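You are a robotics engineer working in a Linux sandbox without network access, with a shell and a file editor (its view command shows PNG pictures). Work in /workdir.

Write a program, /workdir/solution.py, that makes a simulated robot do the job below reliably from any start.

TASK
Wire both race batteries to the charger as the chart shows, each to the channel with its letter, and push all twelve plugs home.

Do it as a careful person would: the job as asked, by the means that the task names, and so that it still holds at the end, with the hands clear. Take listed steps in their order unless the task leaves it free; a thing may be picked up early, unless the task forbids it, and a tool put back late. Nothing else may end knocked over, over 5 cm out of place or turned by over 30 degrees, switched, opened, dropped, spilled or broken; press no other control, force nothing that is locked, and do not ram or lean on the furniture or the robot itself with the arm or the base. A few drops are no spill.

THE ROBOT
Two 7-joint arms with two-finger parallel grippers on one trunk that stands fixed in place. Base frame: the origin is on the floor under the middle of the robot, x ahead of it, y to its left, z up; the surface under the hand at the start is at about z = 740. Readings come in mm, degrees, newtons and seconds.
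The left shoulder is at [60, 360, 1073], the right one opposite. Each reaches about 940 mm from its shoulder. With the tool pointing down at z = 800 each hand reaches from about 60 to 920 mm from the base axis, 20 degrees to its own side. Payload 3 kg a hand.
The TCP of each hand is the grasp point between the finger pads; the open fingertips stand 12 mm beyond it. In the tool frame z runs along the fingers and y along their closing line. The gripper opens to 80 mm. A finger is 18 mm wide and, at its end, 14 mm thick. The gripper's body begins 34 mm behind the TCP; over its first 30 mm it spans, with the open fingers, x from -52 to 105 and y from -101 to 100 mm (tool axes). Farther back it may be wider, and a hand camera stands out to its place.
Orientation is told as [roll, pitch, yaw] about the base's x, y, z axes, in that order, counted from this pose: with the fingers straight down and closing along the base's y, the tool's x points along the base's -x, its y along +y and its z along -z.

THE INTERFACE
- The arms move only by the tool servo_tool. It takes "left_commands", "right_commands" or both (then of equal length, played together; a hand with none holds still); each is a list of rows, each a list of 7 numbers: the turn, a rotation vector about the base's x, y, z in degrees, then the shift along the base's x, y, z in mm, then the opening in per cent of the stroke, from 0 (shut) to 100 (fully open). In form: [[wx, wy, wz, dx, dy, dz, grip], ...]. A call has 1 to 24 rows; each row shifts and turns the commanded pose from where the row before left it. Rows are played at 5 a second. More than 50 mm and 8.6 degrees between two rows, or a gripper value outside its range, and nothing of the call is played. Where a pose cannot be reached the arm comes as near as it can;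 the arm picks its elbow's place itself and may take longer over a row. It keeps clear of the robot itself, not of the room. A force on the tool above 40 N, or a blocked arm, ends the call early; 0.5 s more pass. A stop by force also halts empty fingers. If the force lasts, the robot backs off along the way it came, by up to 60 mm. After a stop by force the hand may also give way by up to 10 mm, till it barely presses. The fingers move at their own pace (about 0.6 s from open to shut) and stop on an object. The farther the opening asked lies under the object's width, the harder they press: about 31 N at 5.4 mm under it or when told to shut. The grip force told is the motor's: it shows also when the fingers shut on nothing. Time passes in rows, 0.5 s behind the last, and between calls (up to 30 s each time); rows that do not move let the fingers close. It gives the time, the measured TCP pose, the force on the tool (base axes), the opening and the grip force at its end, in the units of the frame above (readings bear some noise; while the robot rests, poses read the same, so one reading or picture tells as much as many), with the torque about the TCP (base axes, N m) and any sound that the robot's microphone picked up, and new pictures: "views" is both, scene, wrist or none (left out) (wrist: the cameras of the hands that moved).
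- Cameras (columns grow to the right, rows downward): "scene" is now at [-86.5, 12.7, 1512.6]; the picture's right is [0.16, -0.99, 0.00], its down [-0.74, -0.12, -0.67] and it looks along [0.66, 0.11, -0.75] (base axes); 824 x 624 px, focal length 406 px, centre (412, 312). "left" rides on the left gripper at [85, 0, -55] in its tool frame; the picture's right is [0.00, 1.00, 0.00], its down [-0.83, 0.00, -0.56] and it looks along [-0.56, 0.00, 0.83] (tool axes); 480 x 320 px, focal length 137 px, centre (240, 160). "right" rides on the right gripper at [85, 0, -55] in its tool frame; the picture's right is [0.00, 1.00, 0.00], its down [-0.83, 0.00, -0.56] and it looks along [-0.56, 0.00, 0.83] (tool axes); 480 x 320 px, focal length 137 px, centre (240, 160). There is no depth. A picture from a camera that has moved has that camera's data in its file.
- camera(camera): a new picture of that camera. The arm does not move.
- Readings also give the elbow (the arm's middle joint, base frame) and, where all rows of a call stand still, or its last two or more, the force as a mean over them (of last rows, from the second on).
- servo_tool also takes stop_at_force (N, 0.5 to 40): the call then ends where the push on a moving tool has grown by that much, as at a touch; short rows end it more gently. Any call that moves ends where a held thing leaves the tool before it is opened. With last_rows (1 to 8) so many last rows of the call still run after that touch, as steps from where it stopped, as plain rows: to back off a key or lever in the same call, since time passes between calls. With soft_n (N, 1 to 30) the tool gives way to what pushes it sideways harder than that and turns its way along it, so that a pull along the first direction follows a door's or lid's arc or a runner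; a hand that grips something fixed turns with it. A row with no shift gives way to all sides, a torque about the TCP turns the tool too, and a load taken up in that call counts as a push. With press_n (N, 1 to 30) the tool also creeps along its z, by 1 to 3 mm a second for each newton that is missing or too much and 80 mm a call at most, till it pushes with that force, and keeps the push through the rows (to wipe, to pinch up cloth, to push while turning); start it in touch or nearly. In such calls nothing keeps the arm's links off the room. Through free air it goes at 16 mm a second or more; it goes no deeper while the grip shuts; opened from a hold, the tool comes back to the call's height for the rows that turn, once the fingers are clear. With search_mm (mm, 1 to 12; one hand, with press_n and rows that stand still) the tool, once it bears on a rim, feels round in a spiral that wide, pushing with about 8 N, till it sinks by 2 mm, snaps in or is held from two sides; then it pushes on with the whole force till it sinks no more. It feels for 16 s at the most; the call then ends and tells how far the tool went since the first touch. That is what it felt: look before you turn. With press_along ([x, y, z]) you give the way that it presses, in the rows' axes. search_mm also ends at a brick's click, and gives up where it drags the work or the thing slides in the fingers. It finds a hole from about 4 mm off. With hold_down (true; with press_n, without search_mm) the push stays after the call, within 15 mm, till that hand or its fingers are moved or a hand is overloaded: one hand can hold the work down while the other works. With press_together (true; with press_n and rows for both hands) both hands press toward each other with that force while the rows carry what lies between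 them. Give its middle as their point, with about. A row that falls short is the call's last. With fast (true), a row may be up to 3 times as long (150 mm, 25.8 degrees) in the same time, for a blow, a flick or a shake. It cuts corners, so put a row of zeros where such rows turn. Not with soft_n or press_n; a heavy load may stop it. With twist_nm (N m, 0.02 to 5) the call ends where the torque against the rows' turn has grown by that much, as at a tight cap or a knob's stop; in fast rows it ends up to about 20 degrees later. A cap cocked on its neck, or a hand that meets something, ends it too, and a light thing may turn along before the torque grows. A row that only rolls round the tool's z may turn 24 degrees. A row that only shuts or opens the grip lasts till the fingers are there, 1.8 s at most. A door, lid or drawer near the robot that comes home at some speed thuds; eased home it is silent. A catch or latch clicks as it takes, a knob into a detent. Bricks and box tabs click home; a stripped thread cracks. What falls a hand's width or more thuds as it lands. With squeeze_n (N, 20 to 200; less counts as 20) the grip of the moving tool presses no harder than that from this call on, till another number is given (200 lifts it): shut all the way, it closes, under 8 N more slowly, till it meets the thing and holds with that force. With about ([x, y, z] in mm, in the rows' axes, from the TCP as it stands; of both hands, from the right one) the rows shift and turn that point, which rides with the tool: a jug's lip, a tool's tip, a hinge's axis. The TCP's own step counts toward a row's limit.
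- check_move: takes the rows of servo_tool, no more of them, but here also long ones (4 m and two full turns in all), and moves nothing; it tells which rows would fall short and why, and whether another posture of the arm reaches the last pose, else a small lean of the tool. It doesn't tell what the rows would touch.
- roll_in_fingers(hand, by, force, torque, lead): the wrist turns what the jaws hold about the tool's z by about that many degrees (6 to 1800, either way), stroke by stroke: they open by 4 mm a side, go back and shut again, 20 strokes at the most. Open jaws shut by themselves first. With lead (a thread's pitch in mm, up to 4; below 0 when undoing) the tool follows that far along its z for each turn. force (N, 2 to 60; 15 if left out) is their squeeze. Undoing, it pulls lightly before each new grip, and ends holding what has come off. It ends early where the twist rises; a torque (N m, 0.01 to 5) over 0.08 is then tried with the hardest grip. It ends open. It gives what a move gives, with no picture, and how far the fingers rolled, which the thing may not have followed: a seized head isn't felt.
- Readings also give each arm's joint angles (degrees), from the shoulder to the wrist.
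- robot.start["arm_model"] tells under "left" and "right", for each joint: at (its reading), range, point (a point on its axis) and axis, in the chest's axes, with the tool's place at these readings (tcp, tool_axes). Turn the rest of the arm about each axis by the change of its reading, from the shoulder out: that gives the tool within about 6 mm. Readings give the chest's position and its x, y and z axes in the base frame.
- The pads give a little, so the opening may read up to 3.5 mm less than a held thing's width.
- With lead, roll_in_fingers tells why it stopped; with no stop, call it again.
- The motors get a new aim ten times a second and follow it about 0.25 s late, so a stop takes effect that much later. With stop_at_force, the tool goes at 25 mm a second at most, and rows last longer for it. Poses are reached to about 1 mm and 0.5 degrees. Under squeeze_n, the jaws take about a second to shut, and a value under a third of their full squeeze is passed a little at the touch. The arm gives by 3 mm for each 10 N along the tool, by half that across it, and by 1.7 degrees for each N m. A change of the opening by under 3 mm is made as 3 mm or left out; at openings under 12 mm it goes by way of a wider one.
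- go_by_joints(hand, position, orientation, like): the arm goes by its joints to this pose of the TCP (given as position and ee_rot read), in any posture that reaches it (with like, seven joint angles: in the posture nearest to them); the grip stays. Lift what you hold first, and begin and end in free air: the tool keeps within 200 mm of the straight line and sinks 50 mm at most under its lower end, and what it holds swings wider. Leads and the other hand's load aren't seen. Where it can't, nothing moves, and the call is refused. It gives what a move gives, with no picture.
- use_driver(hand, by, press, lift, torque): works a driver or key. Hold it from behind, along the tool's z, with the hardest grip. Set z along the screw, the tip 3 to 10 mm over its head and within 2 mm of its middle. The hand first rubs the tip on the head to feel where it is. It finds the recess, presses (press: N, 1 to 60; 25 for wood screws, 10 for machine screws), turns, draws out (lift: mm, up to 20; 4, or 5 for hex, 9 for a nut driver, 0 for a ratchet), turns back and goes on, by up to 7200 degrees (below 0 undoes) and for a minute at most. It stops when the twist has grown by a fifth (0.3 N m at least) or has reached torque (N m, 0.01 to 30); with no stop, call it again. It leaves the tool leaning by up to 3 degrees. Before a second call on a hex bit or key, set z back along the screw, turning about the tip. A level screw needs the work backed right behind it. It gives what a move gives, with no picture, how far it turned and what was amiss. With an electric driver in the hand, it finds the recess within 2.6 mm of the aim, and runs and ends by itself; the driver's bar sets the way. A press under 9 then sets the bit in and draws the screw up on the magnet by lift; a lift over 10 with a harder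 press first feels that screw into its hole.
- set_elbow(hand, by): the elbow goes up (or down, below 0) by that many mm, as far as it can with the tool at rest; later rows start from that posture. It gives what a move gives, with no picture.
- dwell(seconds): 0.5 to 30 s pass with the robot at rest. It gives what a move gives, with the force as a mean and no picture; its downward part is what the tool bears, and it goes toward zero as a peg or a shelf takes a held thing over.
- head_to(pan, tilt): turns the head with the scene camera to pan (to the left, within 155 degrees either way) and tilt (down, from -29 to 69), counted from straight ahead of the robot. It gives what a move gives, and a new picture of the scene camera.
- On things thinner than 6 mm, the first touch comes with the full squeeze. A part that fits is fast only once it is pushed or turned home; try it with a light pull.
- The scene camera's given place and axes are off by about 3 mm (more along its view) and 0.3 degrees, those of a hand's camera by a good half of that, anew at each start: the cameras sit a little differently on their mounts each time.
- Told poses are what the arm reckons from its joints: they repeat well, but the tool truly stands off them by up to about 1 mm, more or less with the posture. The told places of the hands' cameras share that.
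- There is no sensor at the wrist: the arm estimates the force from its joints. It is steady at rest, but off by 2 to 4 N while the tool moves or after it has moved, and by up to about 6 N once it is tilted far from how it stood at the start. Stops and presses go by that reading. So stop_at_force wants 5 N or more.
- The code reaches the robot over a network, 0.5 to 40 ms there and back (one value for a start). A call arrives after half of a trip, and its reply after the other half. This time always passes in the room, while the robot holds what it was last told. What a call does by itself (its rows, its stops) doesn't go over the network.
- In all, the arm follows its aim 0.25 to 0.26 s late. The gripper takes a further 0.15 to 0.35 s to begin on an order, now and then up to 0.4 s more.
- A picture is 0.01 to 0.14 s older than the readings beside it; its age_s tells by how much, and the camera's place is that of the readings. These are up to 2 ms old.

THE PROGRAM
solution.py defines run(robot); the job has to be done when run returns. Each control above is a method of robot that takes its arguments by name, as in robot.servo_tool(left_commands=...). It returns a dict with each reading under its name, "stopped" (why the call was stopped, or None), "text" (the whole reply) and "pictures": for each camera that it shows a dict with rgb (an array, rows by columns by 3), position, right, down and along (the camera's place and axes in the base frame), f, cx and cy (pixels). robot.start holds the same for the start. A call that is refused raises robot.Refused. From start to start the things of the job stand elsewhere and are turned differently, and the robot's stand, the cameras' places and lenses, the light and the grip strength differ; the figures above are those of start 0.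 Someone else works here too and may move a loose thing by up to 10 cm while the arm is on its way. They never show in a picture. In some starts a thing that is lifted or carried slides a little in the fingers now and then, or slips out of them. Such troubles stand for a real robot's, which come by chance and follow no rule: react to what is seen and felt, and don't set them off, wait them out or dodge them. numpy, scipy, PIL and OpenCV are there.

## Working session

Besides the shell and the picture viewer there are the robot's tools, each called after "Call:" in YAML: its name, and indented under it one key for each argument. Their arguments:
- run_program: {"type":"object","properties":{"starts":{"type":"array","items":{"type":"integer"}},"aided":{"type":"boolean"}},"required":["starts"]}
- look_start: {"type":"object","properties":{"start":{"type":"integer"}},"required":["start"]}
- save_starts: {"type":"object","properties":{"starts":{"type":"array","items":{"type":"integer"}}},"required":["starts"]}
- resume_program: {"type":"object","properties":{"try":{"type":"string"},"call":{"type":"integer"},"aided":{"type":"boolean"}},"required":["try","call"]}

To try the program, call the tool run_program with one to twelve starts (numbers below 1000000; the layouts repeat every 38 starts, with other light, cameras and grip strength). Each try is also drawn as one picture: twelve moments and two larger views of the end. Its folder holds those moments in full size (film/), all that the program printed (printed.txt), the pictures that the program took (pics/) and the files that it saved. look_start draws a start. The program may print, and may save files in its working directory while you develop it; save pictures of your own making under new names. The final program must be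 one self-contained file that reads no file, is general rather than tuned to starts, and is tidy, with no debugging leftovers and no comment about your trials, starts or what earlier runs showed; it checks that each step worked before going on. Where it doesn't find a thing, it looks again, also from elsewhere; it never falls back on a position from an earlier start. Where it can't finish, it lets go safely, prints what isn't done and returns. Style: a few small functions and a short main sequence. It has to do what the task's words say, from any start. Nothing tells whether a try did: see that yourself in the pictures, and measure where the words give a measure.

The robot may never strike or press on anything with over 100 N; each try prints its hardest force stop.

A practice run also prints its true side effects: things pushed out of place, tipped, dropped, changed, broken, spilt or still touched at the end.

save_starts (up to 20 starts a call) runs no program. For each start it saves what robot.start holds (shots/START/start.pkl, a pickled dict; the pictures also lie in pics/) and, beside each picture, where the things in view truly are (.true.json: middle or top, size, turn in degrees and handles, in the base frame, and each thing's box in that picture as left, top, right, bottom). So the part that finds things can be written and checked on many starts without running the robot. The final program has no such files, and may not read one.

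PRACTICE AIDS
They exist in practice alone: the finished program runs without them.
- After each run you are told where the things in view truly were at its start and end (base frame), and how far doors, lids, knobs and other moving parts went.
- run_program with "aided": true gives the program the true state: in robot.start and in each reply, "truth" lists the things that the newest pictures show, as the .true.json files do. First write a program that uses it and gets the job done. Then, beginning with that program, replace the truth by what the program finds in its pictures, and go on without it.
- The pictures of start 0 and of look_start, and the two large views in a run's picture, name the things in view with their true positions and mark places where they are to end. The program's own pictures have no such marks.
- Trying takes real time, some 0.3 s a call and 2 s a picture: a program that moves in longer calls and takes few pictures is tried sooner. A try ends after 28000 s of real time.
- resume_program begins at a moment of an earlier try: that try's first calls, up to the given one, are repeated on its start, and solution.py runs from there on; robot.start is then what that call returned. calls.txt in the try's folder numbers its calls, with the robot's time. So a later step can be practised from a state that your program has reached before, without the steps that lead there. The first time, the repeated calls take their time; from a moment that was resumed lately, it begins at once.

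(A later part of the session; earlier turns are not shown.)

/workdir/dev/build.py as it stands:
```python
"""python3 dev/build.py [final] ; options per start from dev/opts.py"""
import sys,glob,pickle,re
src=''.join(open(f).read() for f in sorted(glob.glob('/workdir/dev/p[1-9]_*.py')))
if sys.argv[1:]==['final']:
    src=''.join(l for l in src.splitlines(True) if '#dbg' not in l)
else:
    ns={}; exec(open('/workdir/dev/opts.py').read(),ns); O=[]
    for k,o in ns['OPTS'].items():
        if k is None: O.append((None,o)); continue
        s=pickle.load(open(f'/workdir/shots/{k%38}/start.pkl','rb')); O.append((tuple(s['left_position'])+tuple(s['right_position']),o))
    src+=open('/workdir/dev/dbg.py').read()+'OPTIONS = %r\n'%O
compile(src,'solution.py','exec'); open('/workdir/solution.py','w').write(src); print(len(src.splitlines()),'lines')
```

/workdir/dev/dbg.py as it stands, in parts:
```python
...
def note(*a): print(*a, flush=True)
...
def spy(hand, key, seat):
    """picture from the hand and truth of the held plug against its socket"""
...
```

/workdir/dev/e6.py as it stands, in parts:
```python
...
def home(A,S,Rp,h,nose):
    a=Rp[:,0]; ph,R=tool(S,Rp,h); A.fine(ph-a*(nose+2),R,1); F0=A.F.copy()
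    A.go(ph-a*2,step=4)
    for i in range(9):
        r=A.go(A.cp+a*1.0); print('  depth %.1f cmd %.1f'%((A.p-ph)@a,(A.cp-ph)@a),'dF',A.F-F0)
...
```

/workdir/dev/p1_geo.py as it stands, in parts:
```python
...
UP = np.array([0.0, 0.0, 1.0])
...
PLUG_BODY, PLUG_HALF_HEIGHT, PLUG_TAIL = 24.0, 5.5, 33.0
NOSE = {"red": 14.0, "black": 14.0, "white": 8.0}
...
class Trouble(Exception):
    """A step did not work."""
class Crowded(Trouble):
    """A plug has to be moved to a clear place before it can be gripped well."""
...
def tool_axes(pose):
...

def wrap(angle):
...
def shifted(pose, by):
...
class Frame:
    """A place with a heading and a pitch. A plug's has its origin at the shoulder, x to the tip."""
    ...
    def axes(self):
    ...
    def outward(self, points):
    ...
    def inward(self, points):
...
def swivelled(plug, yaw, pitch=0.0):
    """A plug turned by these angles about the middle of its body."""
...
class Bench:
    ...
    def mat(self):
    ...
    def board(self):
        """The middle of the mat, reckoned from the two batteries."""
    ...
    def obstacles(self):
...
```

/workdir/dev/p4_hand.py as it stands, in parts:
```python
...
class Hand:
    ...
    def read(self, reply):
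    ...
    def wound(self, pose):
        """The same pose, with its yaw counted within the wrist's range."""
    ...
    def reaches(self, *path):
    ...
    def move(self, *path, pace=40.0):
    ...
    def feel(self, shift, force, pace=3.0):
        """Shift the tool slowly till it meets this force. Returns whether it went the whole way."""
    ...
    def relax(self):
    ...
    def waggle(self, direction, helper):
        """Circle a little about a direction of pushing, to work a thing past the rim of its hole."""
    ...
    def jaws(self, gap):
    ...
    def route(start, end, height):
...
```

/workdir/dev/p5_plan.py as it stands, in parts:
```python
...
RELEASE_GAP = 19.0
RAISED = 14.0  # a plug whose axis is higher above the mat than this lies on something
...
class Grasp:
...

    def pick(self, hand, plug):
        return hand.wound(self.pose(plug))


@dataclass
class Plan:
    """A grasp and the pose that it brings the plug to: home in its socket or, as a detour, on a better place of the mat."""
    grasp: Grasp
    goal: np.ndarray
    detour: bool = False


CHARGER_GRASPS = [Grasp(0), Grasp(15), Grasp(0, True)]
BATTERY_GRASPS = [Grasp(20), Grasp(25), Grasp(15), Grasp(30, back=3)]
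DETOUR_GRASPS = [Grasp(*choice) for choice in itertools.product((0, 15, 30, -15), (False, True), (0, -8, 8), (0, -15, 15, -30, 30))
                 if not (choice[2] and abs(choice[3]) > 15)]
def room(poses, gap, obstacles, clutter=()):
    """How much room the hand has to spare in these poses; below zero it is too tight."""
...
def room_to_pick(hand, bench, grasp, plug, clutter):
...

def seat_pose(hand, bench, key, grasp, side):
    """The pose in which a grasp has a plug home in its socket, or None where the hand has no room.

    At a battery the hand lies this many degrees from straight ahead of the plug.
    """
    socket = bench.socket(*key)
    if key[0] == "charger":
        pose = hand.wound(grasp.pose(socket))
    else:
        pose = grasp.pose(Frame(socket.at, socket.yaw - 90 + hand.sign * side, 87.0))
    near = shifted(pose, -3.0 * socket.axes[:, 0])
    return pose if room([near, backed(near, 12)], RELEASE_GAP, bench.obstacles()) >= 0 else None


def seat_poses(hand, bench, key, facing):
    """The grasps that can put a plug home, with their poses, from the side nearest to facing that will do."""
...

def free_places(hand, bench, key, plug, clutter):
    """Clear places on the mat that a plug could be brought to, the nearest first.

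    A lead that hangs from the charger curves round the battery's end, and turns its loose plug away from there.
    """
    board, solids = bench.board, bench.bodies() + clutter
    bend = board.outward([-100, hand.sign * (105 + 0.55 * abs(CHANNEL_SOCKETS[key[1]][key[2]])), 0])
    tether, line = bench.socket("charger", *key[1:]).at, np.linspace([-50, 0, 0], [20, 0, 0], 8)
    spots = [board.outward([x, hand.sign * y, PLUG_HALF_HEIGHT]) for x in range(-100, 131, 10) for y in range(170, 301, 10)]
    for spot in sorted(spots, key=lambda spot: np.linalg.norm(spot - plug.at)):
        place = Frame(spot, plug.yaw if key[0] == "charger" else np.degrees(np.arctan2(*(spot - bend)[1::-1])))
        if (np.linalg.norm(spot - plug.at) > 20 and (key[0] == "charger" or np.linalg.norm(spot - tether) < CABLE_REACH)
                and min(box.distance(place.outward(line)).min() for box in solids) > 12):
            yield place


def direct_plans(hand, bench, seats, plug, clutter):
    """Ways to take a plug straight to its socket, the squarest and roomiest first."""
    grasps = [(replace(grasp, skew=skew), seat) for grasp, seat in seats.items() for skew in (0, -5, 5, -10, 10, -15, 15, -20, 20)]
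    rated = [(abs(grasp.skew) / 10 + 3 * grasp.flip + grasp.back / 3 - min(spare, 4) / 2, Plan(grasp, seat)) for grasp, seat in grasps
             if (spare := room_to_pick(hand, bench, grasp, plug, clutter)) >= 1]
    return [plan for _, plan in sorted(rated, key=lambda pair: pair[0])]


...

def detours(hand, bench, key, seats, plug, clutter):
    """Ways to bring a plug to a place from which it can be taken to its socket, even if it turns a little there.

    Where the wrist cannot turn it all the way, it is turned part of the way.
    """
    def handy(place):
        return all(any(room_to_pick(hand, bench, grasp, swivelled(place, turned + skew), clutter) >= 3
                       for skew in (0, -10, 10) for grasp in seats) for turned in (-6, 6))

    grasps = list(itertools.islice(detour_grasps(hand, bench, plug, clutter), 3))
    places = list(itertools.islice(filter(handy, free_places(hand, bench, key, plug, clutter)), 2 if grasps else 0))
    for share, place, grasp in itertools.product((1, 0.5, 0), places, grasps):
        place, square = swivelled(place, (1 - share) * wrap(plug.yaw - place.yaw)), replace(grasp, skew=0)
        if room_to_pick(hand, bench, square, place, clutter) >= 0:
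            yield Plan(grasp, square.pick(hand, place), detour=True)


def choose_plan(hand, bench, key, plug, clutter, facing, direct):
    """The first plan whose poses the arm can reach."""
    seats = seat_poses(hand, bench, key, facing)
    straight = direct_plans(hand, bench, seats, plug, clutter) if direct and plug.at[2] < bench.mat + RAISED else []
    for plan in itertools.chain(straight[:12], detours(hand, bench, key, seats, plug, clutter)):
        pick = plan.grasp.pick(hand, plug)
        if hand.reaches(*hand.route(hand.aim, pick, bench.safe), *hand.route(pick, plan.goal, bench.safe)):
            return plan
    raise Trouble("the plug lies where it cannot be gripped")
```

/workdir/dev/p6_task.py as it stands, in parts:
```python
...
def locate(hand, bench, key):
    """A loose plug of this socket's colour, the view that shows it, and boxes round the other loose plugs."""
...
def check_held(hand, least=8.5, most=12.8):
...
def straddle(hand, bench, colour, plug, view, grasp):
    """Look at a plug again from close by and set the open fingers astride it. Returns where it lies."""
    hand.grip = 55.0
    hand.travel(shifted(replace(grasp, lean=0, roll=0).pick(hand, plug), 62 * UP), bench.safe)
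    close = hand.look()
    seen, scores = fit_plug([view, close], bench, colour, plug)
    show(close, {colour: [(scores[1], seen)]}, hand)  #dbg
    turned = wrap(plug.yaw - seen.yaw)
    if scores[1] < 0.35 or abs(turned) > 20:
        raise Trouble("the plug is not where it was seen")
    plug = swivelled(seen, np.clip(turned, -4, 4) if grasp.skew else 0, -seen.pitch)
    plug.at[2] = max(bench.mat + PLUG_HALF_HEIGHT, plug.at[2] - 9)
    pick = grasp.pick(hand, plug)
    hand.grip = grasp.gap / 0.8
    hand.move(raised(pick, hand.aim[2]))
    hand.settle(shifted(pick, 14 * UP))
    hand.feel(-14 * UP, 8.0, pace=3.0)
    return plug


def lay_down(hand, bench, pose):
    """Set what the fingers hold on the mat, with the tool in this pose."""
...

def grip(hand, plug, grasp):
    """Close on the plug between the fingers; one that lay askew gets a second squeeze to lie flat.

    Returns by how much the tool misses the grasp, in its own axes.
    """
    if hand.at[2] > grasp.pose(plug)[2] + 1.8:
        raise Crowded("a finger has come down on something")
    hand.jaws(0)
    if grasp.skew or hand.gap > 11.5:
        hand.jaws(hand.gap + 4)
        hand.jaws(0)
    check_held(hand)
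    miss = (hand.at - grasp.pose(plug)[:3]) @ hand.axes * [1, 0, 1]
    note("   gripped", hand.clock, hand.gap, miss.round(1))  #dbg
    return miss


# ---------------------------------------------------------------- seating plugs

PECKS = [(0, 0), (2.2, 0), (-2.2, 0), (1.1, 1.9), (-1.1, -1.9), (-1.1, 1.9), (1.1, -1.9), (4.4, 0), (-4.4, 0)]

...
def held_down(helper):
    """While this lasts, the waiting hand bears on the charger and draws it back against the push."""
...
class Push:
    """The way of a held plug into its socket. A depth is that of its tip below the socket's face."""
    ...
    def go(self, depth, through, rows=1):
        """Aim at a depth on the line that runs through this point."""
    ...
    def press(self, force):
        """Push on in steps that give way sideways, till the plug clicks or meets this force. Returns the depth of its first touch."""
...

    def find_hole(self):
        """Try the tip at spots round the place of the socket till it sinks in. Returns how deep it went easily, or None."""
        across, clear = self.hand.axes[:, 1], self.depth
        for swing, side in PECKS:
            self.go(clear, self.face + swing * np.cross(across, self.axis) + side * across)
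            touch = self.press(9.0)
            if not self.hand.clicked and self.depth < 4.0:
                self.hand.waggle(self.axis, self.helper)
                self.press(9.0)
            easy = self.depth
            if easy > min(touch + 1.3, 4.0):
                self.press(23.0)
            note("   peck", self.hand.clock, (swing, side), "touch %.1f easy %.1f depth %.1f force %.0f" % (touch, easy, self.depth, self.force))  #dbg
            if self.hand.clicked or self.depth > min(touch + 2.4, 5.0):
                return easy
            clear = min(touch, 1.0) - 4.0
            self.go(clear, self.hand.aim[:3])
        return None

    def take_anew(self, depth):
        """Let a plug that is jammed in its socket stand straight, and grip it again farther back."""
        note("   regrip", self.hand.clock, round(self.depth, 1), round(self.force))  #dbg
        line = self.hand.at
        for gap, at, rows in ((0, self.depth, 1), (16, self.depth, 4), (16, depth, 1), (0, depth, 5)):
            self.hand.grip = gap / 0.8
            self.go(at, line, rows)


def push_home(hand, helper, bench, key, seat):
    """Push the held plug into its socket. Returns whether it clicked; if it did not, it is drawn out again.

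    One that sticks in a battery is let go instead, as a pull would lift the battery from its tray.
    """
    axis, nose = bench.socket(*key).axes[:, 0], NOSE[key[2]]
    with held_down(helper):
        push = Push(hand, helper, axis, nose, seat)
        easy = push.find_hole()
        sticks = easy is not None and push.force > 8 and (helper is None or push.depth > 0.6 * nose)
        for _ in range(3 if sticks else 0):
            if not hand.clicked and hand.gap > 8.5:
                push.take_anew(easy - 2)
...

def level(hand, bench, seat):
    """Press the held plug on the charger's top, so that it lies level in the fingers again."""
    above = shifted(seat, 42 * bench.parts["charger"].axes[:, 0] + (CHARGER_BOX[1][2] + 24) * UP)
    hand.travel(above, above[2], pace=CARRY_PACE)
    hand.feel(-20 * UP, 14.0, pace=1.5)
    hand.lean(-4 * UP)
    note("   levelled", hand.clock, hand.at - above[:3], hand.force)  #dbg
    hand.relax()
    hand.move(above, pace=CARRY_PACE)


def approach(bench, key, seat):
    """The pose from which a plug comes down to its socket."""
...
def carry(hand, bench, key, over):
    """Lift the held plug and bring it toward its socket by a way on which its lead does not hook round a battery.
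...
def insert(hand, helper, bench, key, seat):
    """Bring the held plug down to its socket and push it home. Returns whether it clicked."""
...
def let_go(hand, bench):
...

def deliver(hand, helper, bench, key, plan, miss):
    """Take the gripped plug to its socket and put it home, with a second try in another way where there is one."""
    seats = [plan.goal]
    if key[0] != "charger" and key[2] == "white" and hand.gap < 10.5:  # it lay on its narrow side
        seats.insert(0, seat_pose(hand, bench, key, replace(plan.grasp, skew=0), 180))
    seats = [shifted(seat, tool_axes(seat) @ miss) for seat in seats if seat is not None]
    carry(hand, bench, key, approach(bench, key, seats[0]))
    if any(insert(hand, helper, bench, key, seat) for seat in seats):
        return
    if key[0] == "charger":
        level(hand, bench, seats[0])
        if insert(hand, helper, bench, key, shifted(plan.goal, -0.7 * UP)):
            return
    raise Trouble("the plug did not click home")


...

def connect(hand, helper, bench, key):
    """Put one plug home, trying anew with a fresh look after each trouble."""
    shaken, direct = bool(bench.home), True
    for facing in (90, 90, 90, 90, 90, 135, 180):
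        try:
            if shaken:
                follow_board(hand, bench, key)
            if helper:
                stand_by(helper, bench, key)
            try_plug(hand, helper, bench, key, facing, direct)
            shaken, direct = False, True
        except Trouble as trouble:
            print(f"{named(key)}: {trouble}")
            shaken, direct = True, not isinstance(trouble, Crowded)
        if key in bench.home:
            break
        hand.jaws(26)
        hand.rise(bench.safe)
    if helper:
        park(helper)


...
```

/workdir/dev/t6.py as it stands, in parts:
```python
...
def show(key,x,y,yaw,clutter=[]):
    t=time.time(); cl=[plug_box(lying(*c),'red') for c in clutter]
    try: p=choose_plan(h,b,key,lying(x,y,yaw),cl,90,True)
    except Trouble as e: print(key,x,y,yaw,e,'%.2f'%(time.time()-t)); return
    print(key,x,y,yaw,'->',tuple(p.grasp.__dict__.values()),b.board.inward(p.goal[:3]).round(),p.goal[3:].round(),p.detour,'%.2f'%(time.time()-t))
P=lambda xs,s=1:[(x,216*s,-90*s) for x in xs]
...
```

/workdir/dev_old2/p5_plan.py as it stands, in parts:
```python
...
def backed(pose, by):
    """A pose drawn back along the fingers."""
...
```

```bash
cd /workdir; python3 - <<'E'
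import re
p='dev/p5_plan.py'; s=open(p).read()
s=s.replace('''    def pick(self, hand, plug):
        return hand.wound(self.pose(plug))


@dataclass
class Plan:
    """A grasp and the pose that it brings the plug to: home in its socket or, as a detour, on a better place of the mat."""
    grasp: Grasp
    goal: np.ndarray
''','''    def pick(self, hand, plug):
        return hand.wound(self.pose(plug))

    def put(self, hand, goal):
        """The pose that gives the gripped plug, which the fingers have squared, this frame."""
        pose = replace(self, skew=0).pose(goal)
        return pose if goal.pitch > 45 else hand.wound(pose)


@dataclass
class Plan:
    """A grasp and the frame that it brings the plug to: home in its socket or, as a detour, on a better place of the mat."""
    grasp: Grasp
    goal: Frame
''')
a=s.index('def seat_pose('); b=s.index('def free_places')
s=s[:a]+'''def seat_frame(hand, bench, key, side):
    """The frame of a held plug that is home. At a battery, the hand lies this many degrees from straight ahead of it."""
    socket = bench.socket(*key)
    return socket if key[0] == "charger" else Frame(socket.at, socket.yaw - 90 + hand.sign * side, 87.0)


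def can_seat(hand, bench, grasp, goal):
    """Whether the hand has room and reach to bring a plug home to this frame, and to let it go there."""
    near = shifted(grasp.put(hand, goal), -3.0 * goal.axes[:, 0])
    start = np.r_[bench.board.outward([-20, 200 * hand.sign, 0])[:2], bench.safe, 0, 0, 0]
    return (room([near, backed(near, 12)], RELEASE_GAP, bench.obstacles()) >= 0
            and hand.reaches(start, *hand.route(start, near, bench.safe)))


def choose_seat(hand, bench, key, facing):
    """A frame for a plug that is home, from the side nearest to facing that will do, and the grasps that can put it there."""
    sides = [90] if key[0] == "charger" or key[2] == "white" else sorted(range(75, 181, 15), key=lambda side: abs(side - facing))
    for side in sides:
        goal = seat_frame(hand, bench, key, side)
        grasps = [grasp for grasp in (CHARGER_GRASPS if key[0] == "charger" else BATTERY_GRASPS) if can_seat(hand, bench, grasp, goal)]
        if grasps:
            return goal, grasps
    raise Trouble("the hand has no room at the socket")


'''+s[b:]
s=s.replace('''def direct_plans(hand, bench, seats, plug, clutter):
    """Ways to take a plug straight to its socket, the squarest and roomiest first."""
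    grasps = [(replace(grasp, skew=skew), seat) for grasp, seat in seats.items() for skew in (0, -5, 5, -10, 10, -15, 15, -20, 20)]
    rated = [(abs(grasp.skew) / 10 + 3 * grasp.flip + grasp.back / 3 - min(spare, 4) / 2, Plan(grasp, seat)) for grasp, seat in grasps
             if (spare := room_to_pick(hand, bench, grasp, plug, clutter)) >= 1]
    return [plan for _, plan in sorted(rated, key=lambda pair: pair[0])]
''','''def direct_grasps(hand, bench, seating, plug, clutter):
    """Grasps that can take a plug straight to its socket, the squarest and roomiest first."""
    grasps = [replace(grasp, skew=skew) for grasp in seating for skew in (0, -5, 5, -10, 10, -15, 15, -20, 20)]
    rated = [(abs(grasp.skew) / 10 + 3 * grasp.flip + grasp.back / 3 - min(spare, 4) / 2, grasp) for grasp in grasps
             if (spare := room_to_pick(hand, bench, grasp, plug, clutter)) >= 1]
    return [grasp for _, grasp in sorted(rated, key=lambda pair: pair[0])[:12]]
''')
s=s.replace('def detours(hand, bench, key, seats, plug, clutter)','def detours(hand, bench, key, seating, plug, clutter)').replace('for grasp in seats) for turned','for grasp in seating) for turned')
s=s.replace('''        place, square = swivelled(place, (1 - share) * wrap(plug.yaw - place.yaw)), replace(grasp, skew=0)
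        if room_to_pick(hand, bench, square, place, clutter) >= 0:
            yield Plan(grasp, square.pick(hand, place), detour=True)''','''        place = swivelled(place, (1 - share) * wrap(plug.yaw - place.yaw))
        if room_to_pick(hand, bench, replace(grasp, skew=0), place, clutter) >= 0:
            yield Plan(grasp, place, detour=True)''')
s=s.replace('''    seats = seat_poses(hand, bench, key, facing)
    straight = direct_plans(hand, bench, seats, plug, clutter) if direct and plug.at[2] < bench.mat + RAISED else []
    for plan in itertools.chain(straight[:12], detours(hand, bench, key, seats, plug, clutter)):
        pick = plan.grasp.pick(hand, plug)
        if hand.reaches(*hand.route(hand.aim, pick, bench.safe), *hand.route(pick, plan.goal, bench.safe)):''','''    goal, seating = choose_seat(hand, bench, key, facing)
    straight = direct_grasps(hand, bench, seating, plug, clutter) if direct and plug.at[2] < bench.mat + RAISED else []
    for plan in itertools.chain([Plan(grasp, goal) for grasp in straight], detours(hand, bench, key, seating, plug, clutter)):
        pick = plan.grasp.pick(hand, plug)
        if hand.reaches(*hand.route(hand.aim, pick, bench.safe), *hand.route(pick, plan.grasp.put(hand, plan.goal), bench.safe)):''')
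open(p,'w').write(s)

p='dev/p6_task.py'; s=open(p).read()
s=s.replace('''    hand.feel(-14 * UP, 8.0, pace=3.0)
    return plug
''','''    hand.feel(-14 * UP, 8.0, pace=3.0)
    return replace(plug, pitch=min(seen.pitch, 15.0) if seen.pitch > 3.5 else 0.0)
''')
a=s.index('def grip('); b=s.index('# ---------------------------------------------------------------- seating')
s=s[:a]+'''def grip(hand, plug, grasp):
    """Close on the plug between the fingers; one that lay askew gets a second squeeze to lie flat.

    A plug whose lead holds its tail up keeps that slant. Returns the grasp as it has turned out,
    and by how much the tool misses that, in its own axes.
    """
    if hand.at[2] > grasp.pose(replace(plug, pitch=0))[2] + 1.8:
        raise Crowded("a finger has come down on something")
    hand.jaws(0)
    if grasp.skew or hand.gap > 11.5:
        hand.jaws(hand.gap + 4)
        hand.jaws(0)
    check_held(hand)
    grasp = replace(grasp, lean=grasp.lean + plug.pitch)
    miss = (hand.at - grasp.pose(plug)[:3]) @ hand.axes * [1, 0, 1]
    note("   gripped", hand.clock, hand.gap, miss.round(1), round(plug.pitch))  #dbg
    return grasp, miss


'''+s[b:]
a=s.index('    def find_hole('); b=s.index('def level(')
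s=s[:a]+'''    def find_hole(self):
        """Try the tip at spots round the place of the socket till it sinks in. Returns how deep it went easily, or None."""
        across, clear = self.hand.axes[:, 1], self.depth
        for swing, side in PECKS:
            self.go(clear, self.face + swing * np.cross(across, self.axis) + side * across)
            touch = self.press(9.0)
            if not self.hand.clicked and self.depth < 4.0:
                self.hand.waggle(self.axis, self.helper)
                self.press(9.0)
            easy = self.depth
            self.press(23.0)
            note("   peck", self.hand.clock, (swing, side), "touch %.1f easy %.1f depth %.1f force %.0f" % (touch, easy, self.depth, self.force))  #dbg
            if self.hand.clicked or self.depth > np.clip(easy + 1.5, 2.0, 5.0):
                return easy
            clear = min(touch, 1.0) - 4.0
            self.go(clear, self.hand.aim[:3])
        return None

    def take_anew(self, depth):
        """Let a plug that stands in its socket straighten itself, and grip it again as if it were this deep."""
        note("   regrip", self.hand.clock, round(self.depth, 1), round(self.force))  #dbg
        line = self.hand.at
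        for gap, at, rows in ((0, self.depth, 1), (16, self.depth, 4), (16, depth, 1), (0, depth, 5)):
            self.hand.grip = gap / 0.8
            self.go(at, line, rows)

    def bottom(self):
        """Push a plug that has clicked right to the bottom, once as it is held and once gripped anew."""
        self.hand.clicked, was = False, self.depth
        self.press(22.0)
        note("   bottom", round(was, 1), round(self.depth, 1), round(self.force))  #dbg
        self.take_anew(min(self.depth, self.nose) - 1)
        was = self.depth  #dbg
        self.press(24.0)
        note("   bottom", round(was, 1), round(self.depth, 1), round(self.force), self.hand.clicked)  #dbg


def push_home(hand, helper, bench, key, seat):
    """Push the held plug into its socket. Returns whether it clicked; if it did not, it is drawn out again.

    One that sticks in a battery is let go instead, as a pull would lift the battery from its tray.
    """
    axis, nose = bench.socket(*key).axes[:, 0], NOSE[key[2]]
    with held_down(helper):
        push = Push(hand, helper, axis, nose, seat)
        easy = push.find_hole()
        sticks = easy is not None and push.force > 8 and (helper is None or push.depth > 0.6 * nose)
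        for _ in range(3 if sticks else 0):
            if not hand.clicked and hand.gap > 8.5:
                push.take_anew(easy - 2)
                push.press(31.0)
        note("   pushed", hand.clock, hand.clicked, (hand.at - seat[:3]).round(1), hand.gap)  #dbg
        clicked = hand.clicked
        if clicked:
            push.bottom()
        hand.relax()
    if not clicked:
        spy(hand, None, seat)  #dbg
        if sticks and helper is None:
            let_go(hand, bench)
            raise Trouble("the plug sticks before it is home")
        hand.move(shifted(hand.aim, -(max(push.depth, 0) + 8) * axis), pace=3.0)
    return clicked


'''+s[b:]
s=s.replace("self.hand.clicked, was = False, self.depth\n","self.hand.clicked = False\n        was = self.depth  #dbg\n")
a=s.index('def deliver('); b=s.index('def connect(')
s=s[:a]+'''def deliver(hand, helper, bench, key, goal, grasp, miss):
    """Take the gripped plug to its socket and put it home, with a second try in another way where there is one."""
    poses = [grasp.put(hand, goal)]
    if key[0] != "charger" and key[2] == "white" and hand.gap < 10.5:  # it lay on its narrow side
        turned = seat_frame(hand, bench, key, 180)
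        poses = [grasp.put(hand, turned)] * can_seat(hand, bench, grasp, turned) + poses
    seats = [shifted(pose, tool_axes(pose) @ miss) for pose in poses]
    carry(hand, bench, key, approach(bench, key, seats[0]))
    if any(insert(hand, helper, bench, key, seat) for seat in seats):
        return
    if key[0] == "charger":
        level(hand, bench, seats[0])
        if insert(hand, helper, bench, key, shifted(poses[0], -0.7 * UP)):
            return
    raise Trouble("the plug did not click home")


def try_plug(hand, helper, bench, key, facing, direct):
    """Find a plug, grip it and put it home, or else on a better place; if it does not go home, lay it down again."""
    plug, view, clutter = locate(hand, bench, key)
    plan = choose_plan(hand, bench, key, plug, clutter, facing, direct)
    note("plan", key, tuple(plan.grasp.__dict__.values()), bench.board.inward(plan.goal.at).round(), round(plan.goal.yaw), plan.detour)  #dbg
    plug = straddle(hand, bench, key[2], plug, view, plan.grasp)
    if plan.detour:
        hand.jaws(0)
        check_held(hand, 0.8, 24.0)
        lay_down(hand, bench, plan.grasp.put(hand, plan.goal))
        return
    grasp, miss = grip(hand, plug, plan.grasp)
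    back = hand.aim
    try:
        deliver(hand, helper, bench, key, plan.goal, grasp, miss)
    except Trouble:
        if key[0] == "charger":  # the lead has been drawn round, and would kink on the way back
            aside = Frame(bench.board.outward([20, 255 * hand.sign, PLUG_HALF_HEIGHT]), bench.board.yaw + 30 * hand.sign)
            back = plan.grasp.put(hand, next(free_places(hand, bench, key, aside, clutter), aside))
        if hand.grip == 0 and hand.gap > 1.5:
            lay_down(hand, bench, back)
        raise
    bench.home.add(key)
    let_go(hand, bench)


'''+s[b:]
open(p,'w').write(s)
E
sed -i 's/b.board.inward(p.goal\[:3\]).round(),p.goal\[3:\].round()/b.board.inward(p.goal.at).round(),round(p.goal.yaw)/' dev/t6.py; python3 dev/t6.py 2>&1 | cut -c1-140; cat dev/sum.py; python3 dev/build.py
```

```text
('A', 'A', 'black') 38 143 -5 -> (15, False, -8, -15, 0) [ 90. 250.   6.] 31 True 0.58
('A', 'A', 'black') 60 190 12 -> (0, False, -8, 0, 0) [ 90. 250.   6.] 31 True 0.69
('A', 'A', 'black') 100 235 26 -> (30, False, 0.0, -5, 3) [-86.  32.  25.] 90 False 0.04
('A', 'A', 'white') 6 154 34 -> (15, False, -8, 0, 0) [ 60. 250.   6.] 39 True 1.40
('A', 'A', 'white') 30 242 43 -> (30, False, 0.0, 20, 3) [-86.  64.  25.] 90 False 0.05
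('A', 'A', 'white') 6 154 34 -> (15, False, -8, 0, 0) [ 60. 250.   6.] 39 True 0.96
('A', 'A', 'white') 30 242 43 -> (30, False, 0.0, 20, 3) [-86.  64.  25.] 90 False 0.03
('A', 'A', 'black') 33 180 13 -> (25, False, 0.0, -20, 0.0) [-86.  32.  25.] 180 False 0.17
('A', 'A', 'black') 74 197 12 -> (0, False, -8, 0, 0) [ 80. 230.   6.] 27 True 1.17
('A', 'A', 'black') 53 186 16 -> (0, False, -8, 0, 0) [ 60. 230.   6.] 30 True 1.68
('A', 'A', 'red') -34 186 18 -> (20, False, 0.0, 0, 0.0) [-86.  96.  25.] 90 False 0.14
('A', 'A', 'red') -24 184 16 -> (20, False, 0.0, 0, 0.0) [-86.  96.  25.] 90 False 0.15
('B', 'B', 'red') 16 -144 -31 -> (15, False, 8, 15, 0) [  60. -250.    6.] -39 True 1.39
('B', 'B', 'red') 30 -242 -43 -> (30, False, 0.0, -20, 3) [-86. -68.  25.] -90 False 0.07
('B', 'B', 'white') 36 -189 -10 -> (20, False, 0.0, 20, 0.0) [ -86. -100.   25.] -90 False 0.21
('B', 'B', 'white') 60 -207 -12 -> (0, False, 8, 0, 0) [  70. -240.    6.] -26 True 2.19
('B', 'B', 'black') 13 -181 -20 -> (15, False, 0.0, 20, 0.0) [ -86. -132.   25.] -90 False 0.21
('B', 'B', 'black') 10 -195 -29 -> (0, False, 8, 0, 0) [  20. -230.    6.] -37 True 1.97
('charger', 'B', 'white') 62 -201 96 -> (0, False, 0, 15, -22) [  40. -190.    6.] 96 True 0.34
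('charger', 'B', 'white') 77 -211 75 -> (-15, False, 0, 0, 24) [  90. -230.    6.] 75 True 0.34
('A', 'A', 'red') -28 185 14 -> (0, False, 0, -15, 24) [-20. 210.   6.] 34 True 0.38
"""one line per try: plans, troubles, stops"""
import sys,re,glob
for run in sorted(sum((glob.glob('runs/'+g) for g in sys.argv[1:]),[])):
    out=[]
    for l in open(f'{run}/printed.txt'):
        m=re.search(r"plan \('(\w+)', '(.)', '(\w+)'\).* (True|False)$",l.strip())
        if m: out.append(' '+m.group(1)[0]+m.group(3)[0]+('~' if m.group(4)=='True' else ''))
        elif re.search(r'pushed \S+ True',l): out.append('+')
        elif re.search(r'pushed \S+ False',l): out.append('-')
        elif l.lstrip().startswith('peck'): out.append('.')
        elif l.lstrip().startswith('waggle'): out.append('w')
        elif 'regrip' in l: out.append('R')
        elif 'caught' in l and l.startswith(' '): out.append('C')
        elif 'heard' in l and 'heard None' not in l and 'snap' not in l: out.append('[%s]'%l.split('heard')[1][:12])
        elif re.match(r'\w+ plug of|side ',l): out.append('{%s}'%' '.join(l.split(':')[-1].split()[-3:]))
        elif 'held thing left' in l: out.append('SLIP')
        elif 'passed its limit' in l: out.append('F40')
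        elif 'levelled' in l: out.append('L')
        elif l.startswith('all tw') or 'Error' in l or l.startswith('not '): out.append(' '+l.strip())
    s=''.join(out); s=re.sub(r'((?: \w+~?)?\{[^}]*\})\1+',lambda m:m.group(1)+'x%d'%(len(m.group(0))//len(m.group(1))),s)
    print(run[5:]+':'+s)
1325 lines
```

```bash
cd /workdir; sed -i "s/s=''.join(out); /s=''.join(out).replace('+R','+'); /" dev/sum.py
```

```text
(no output)
```

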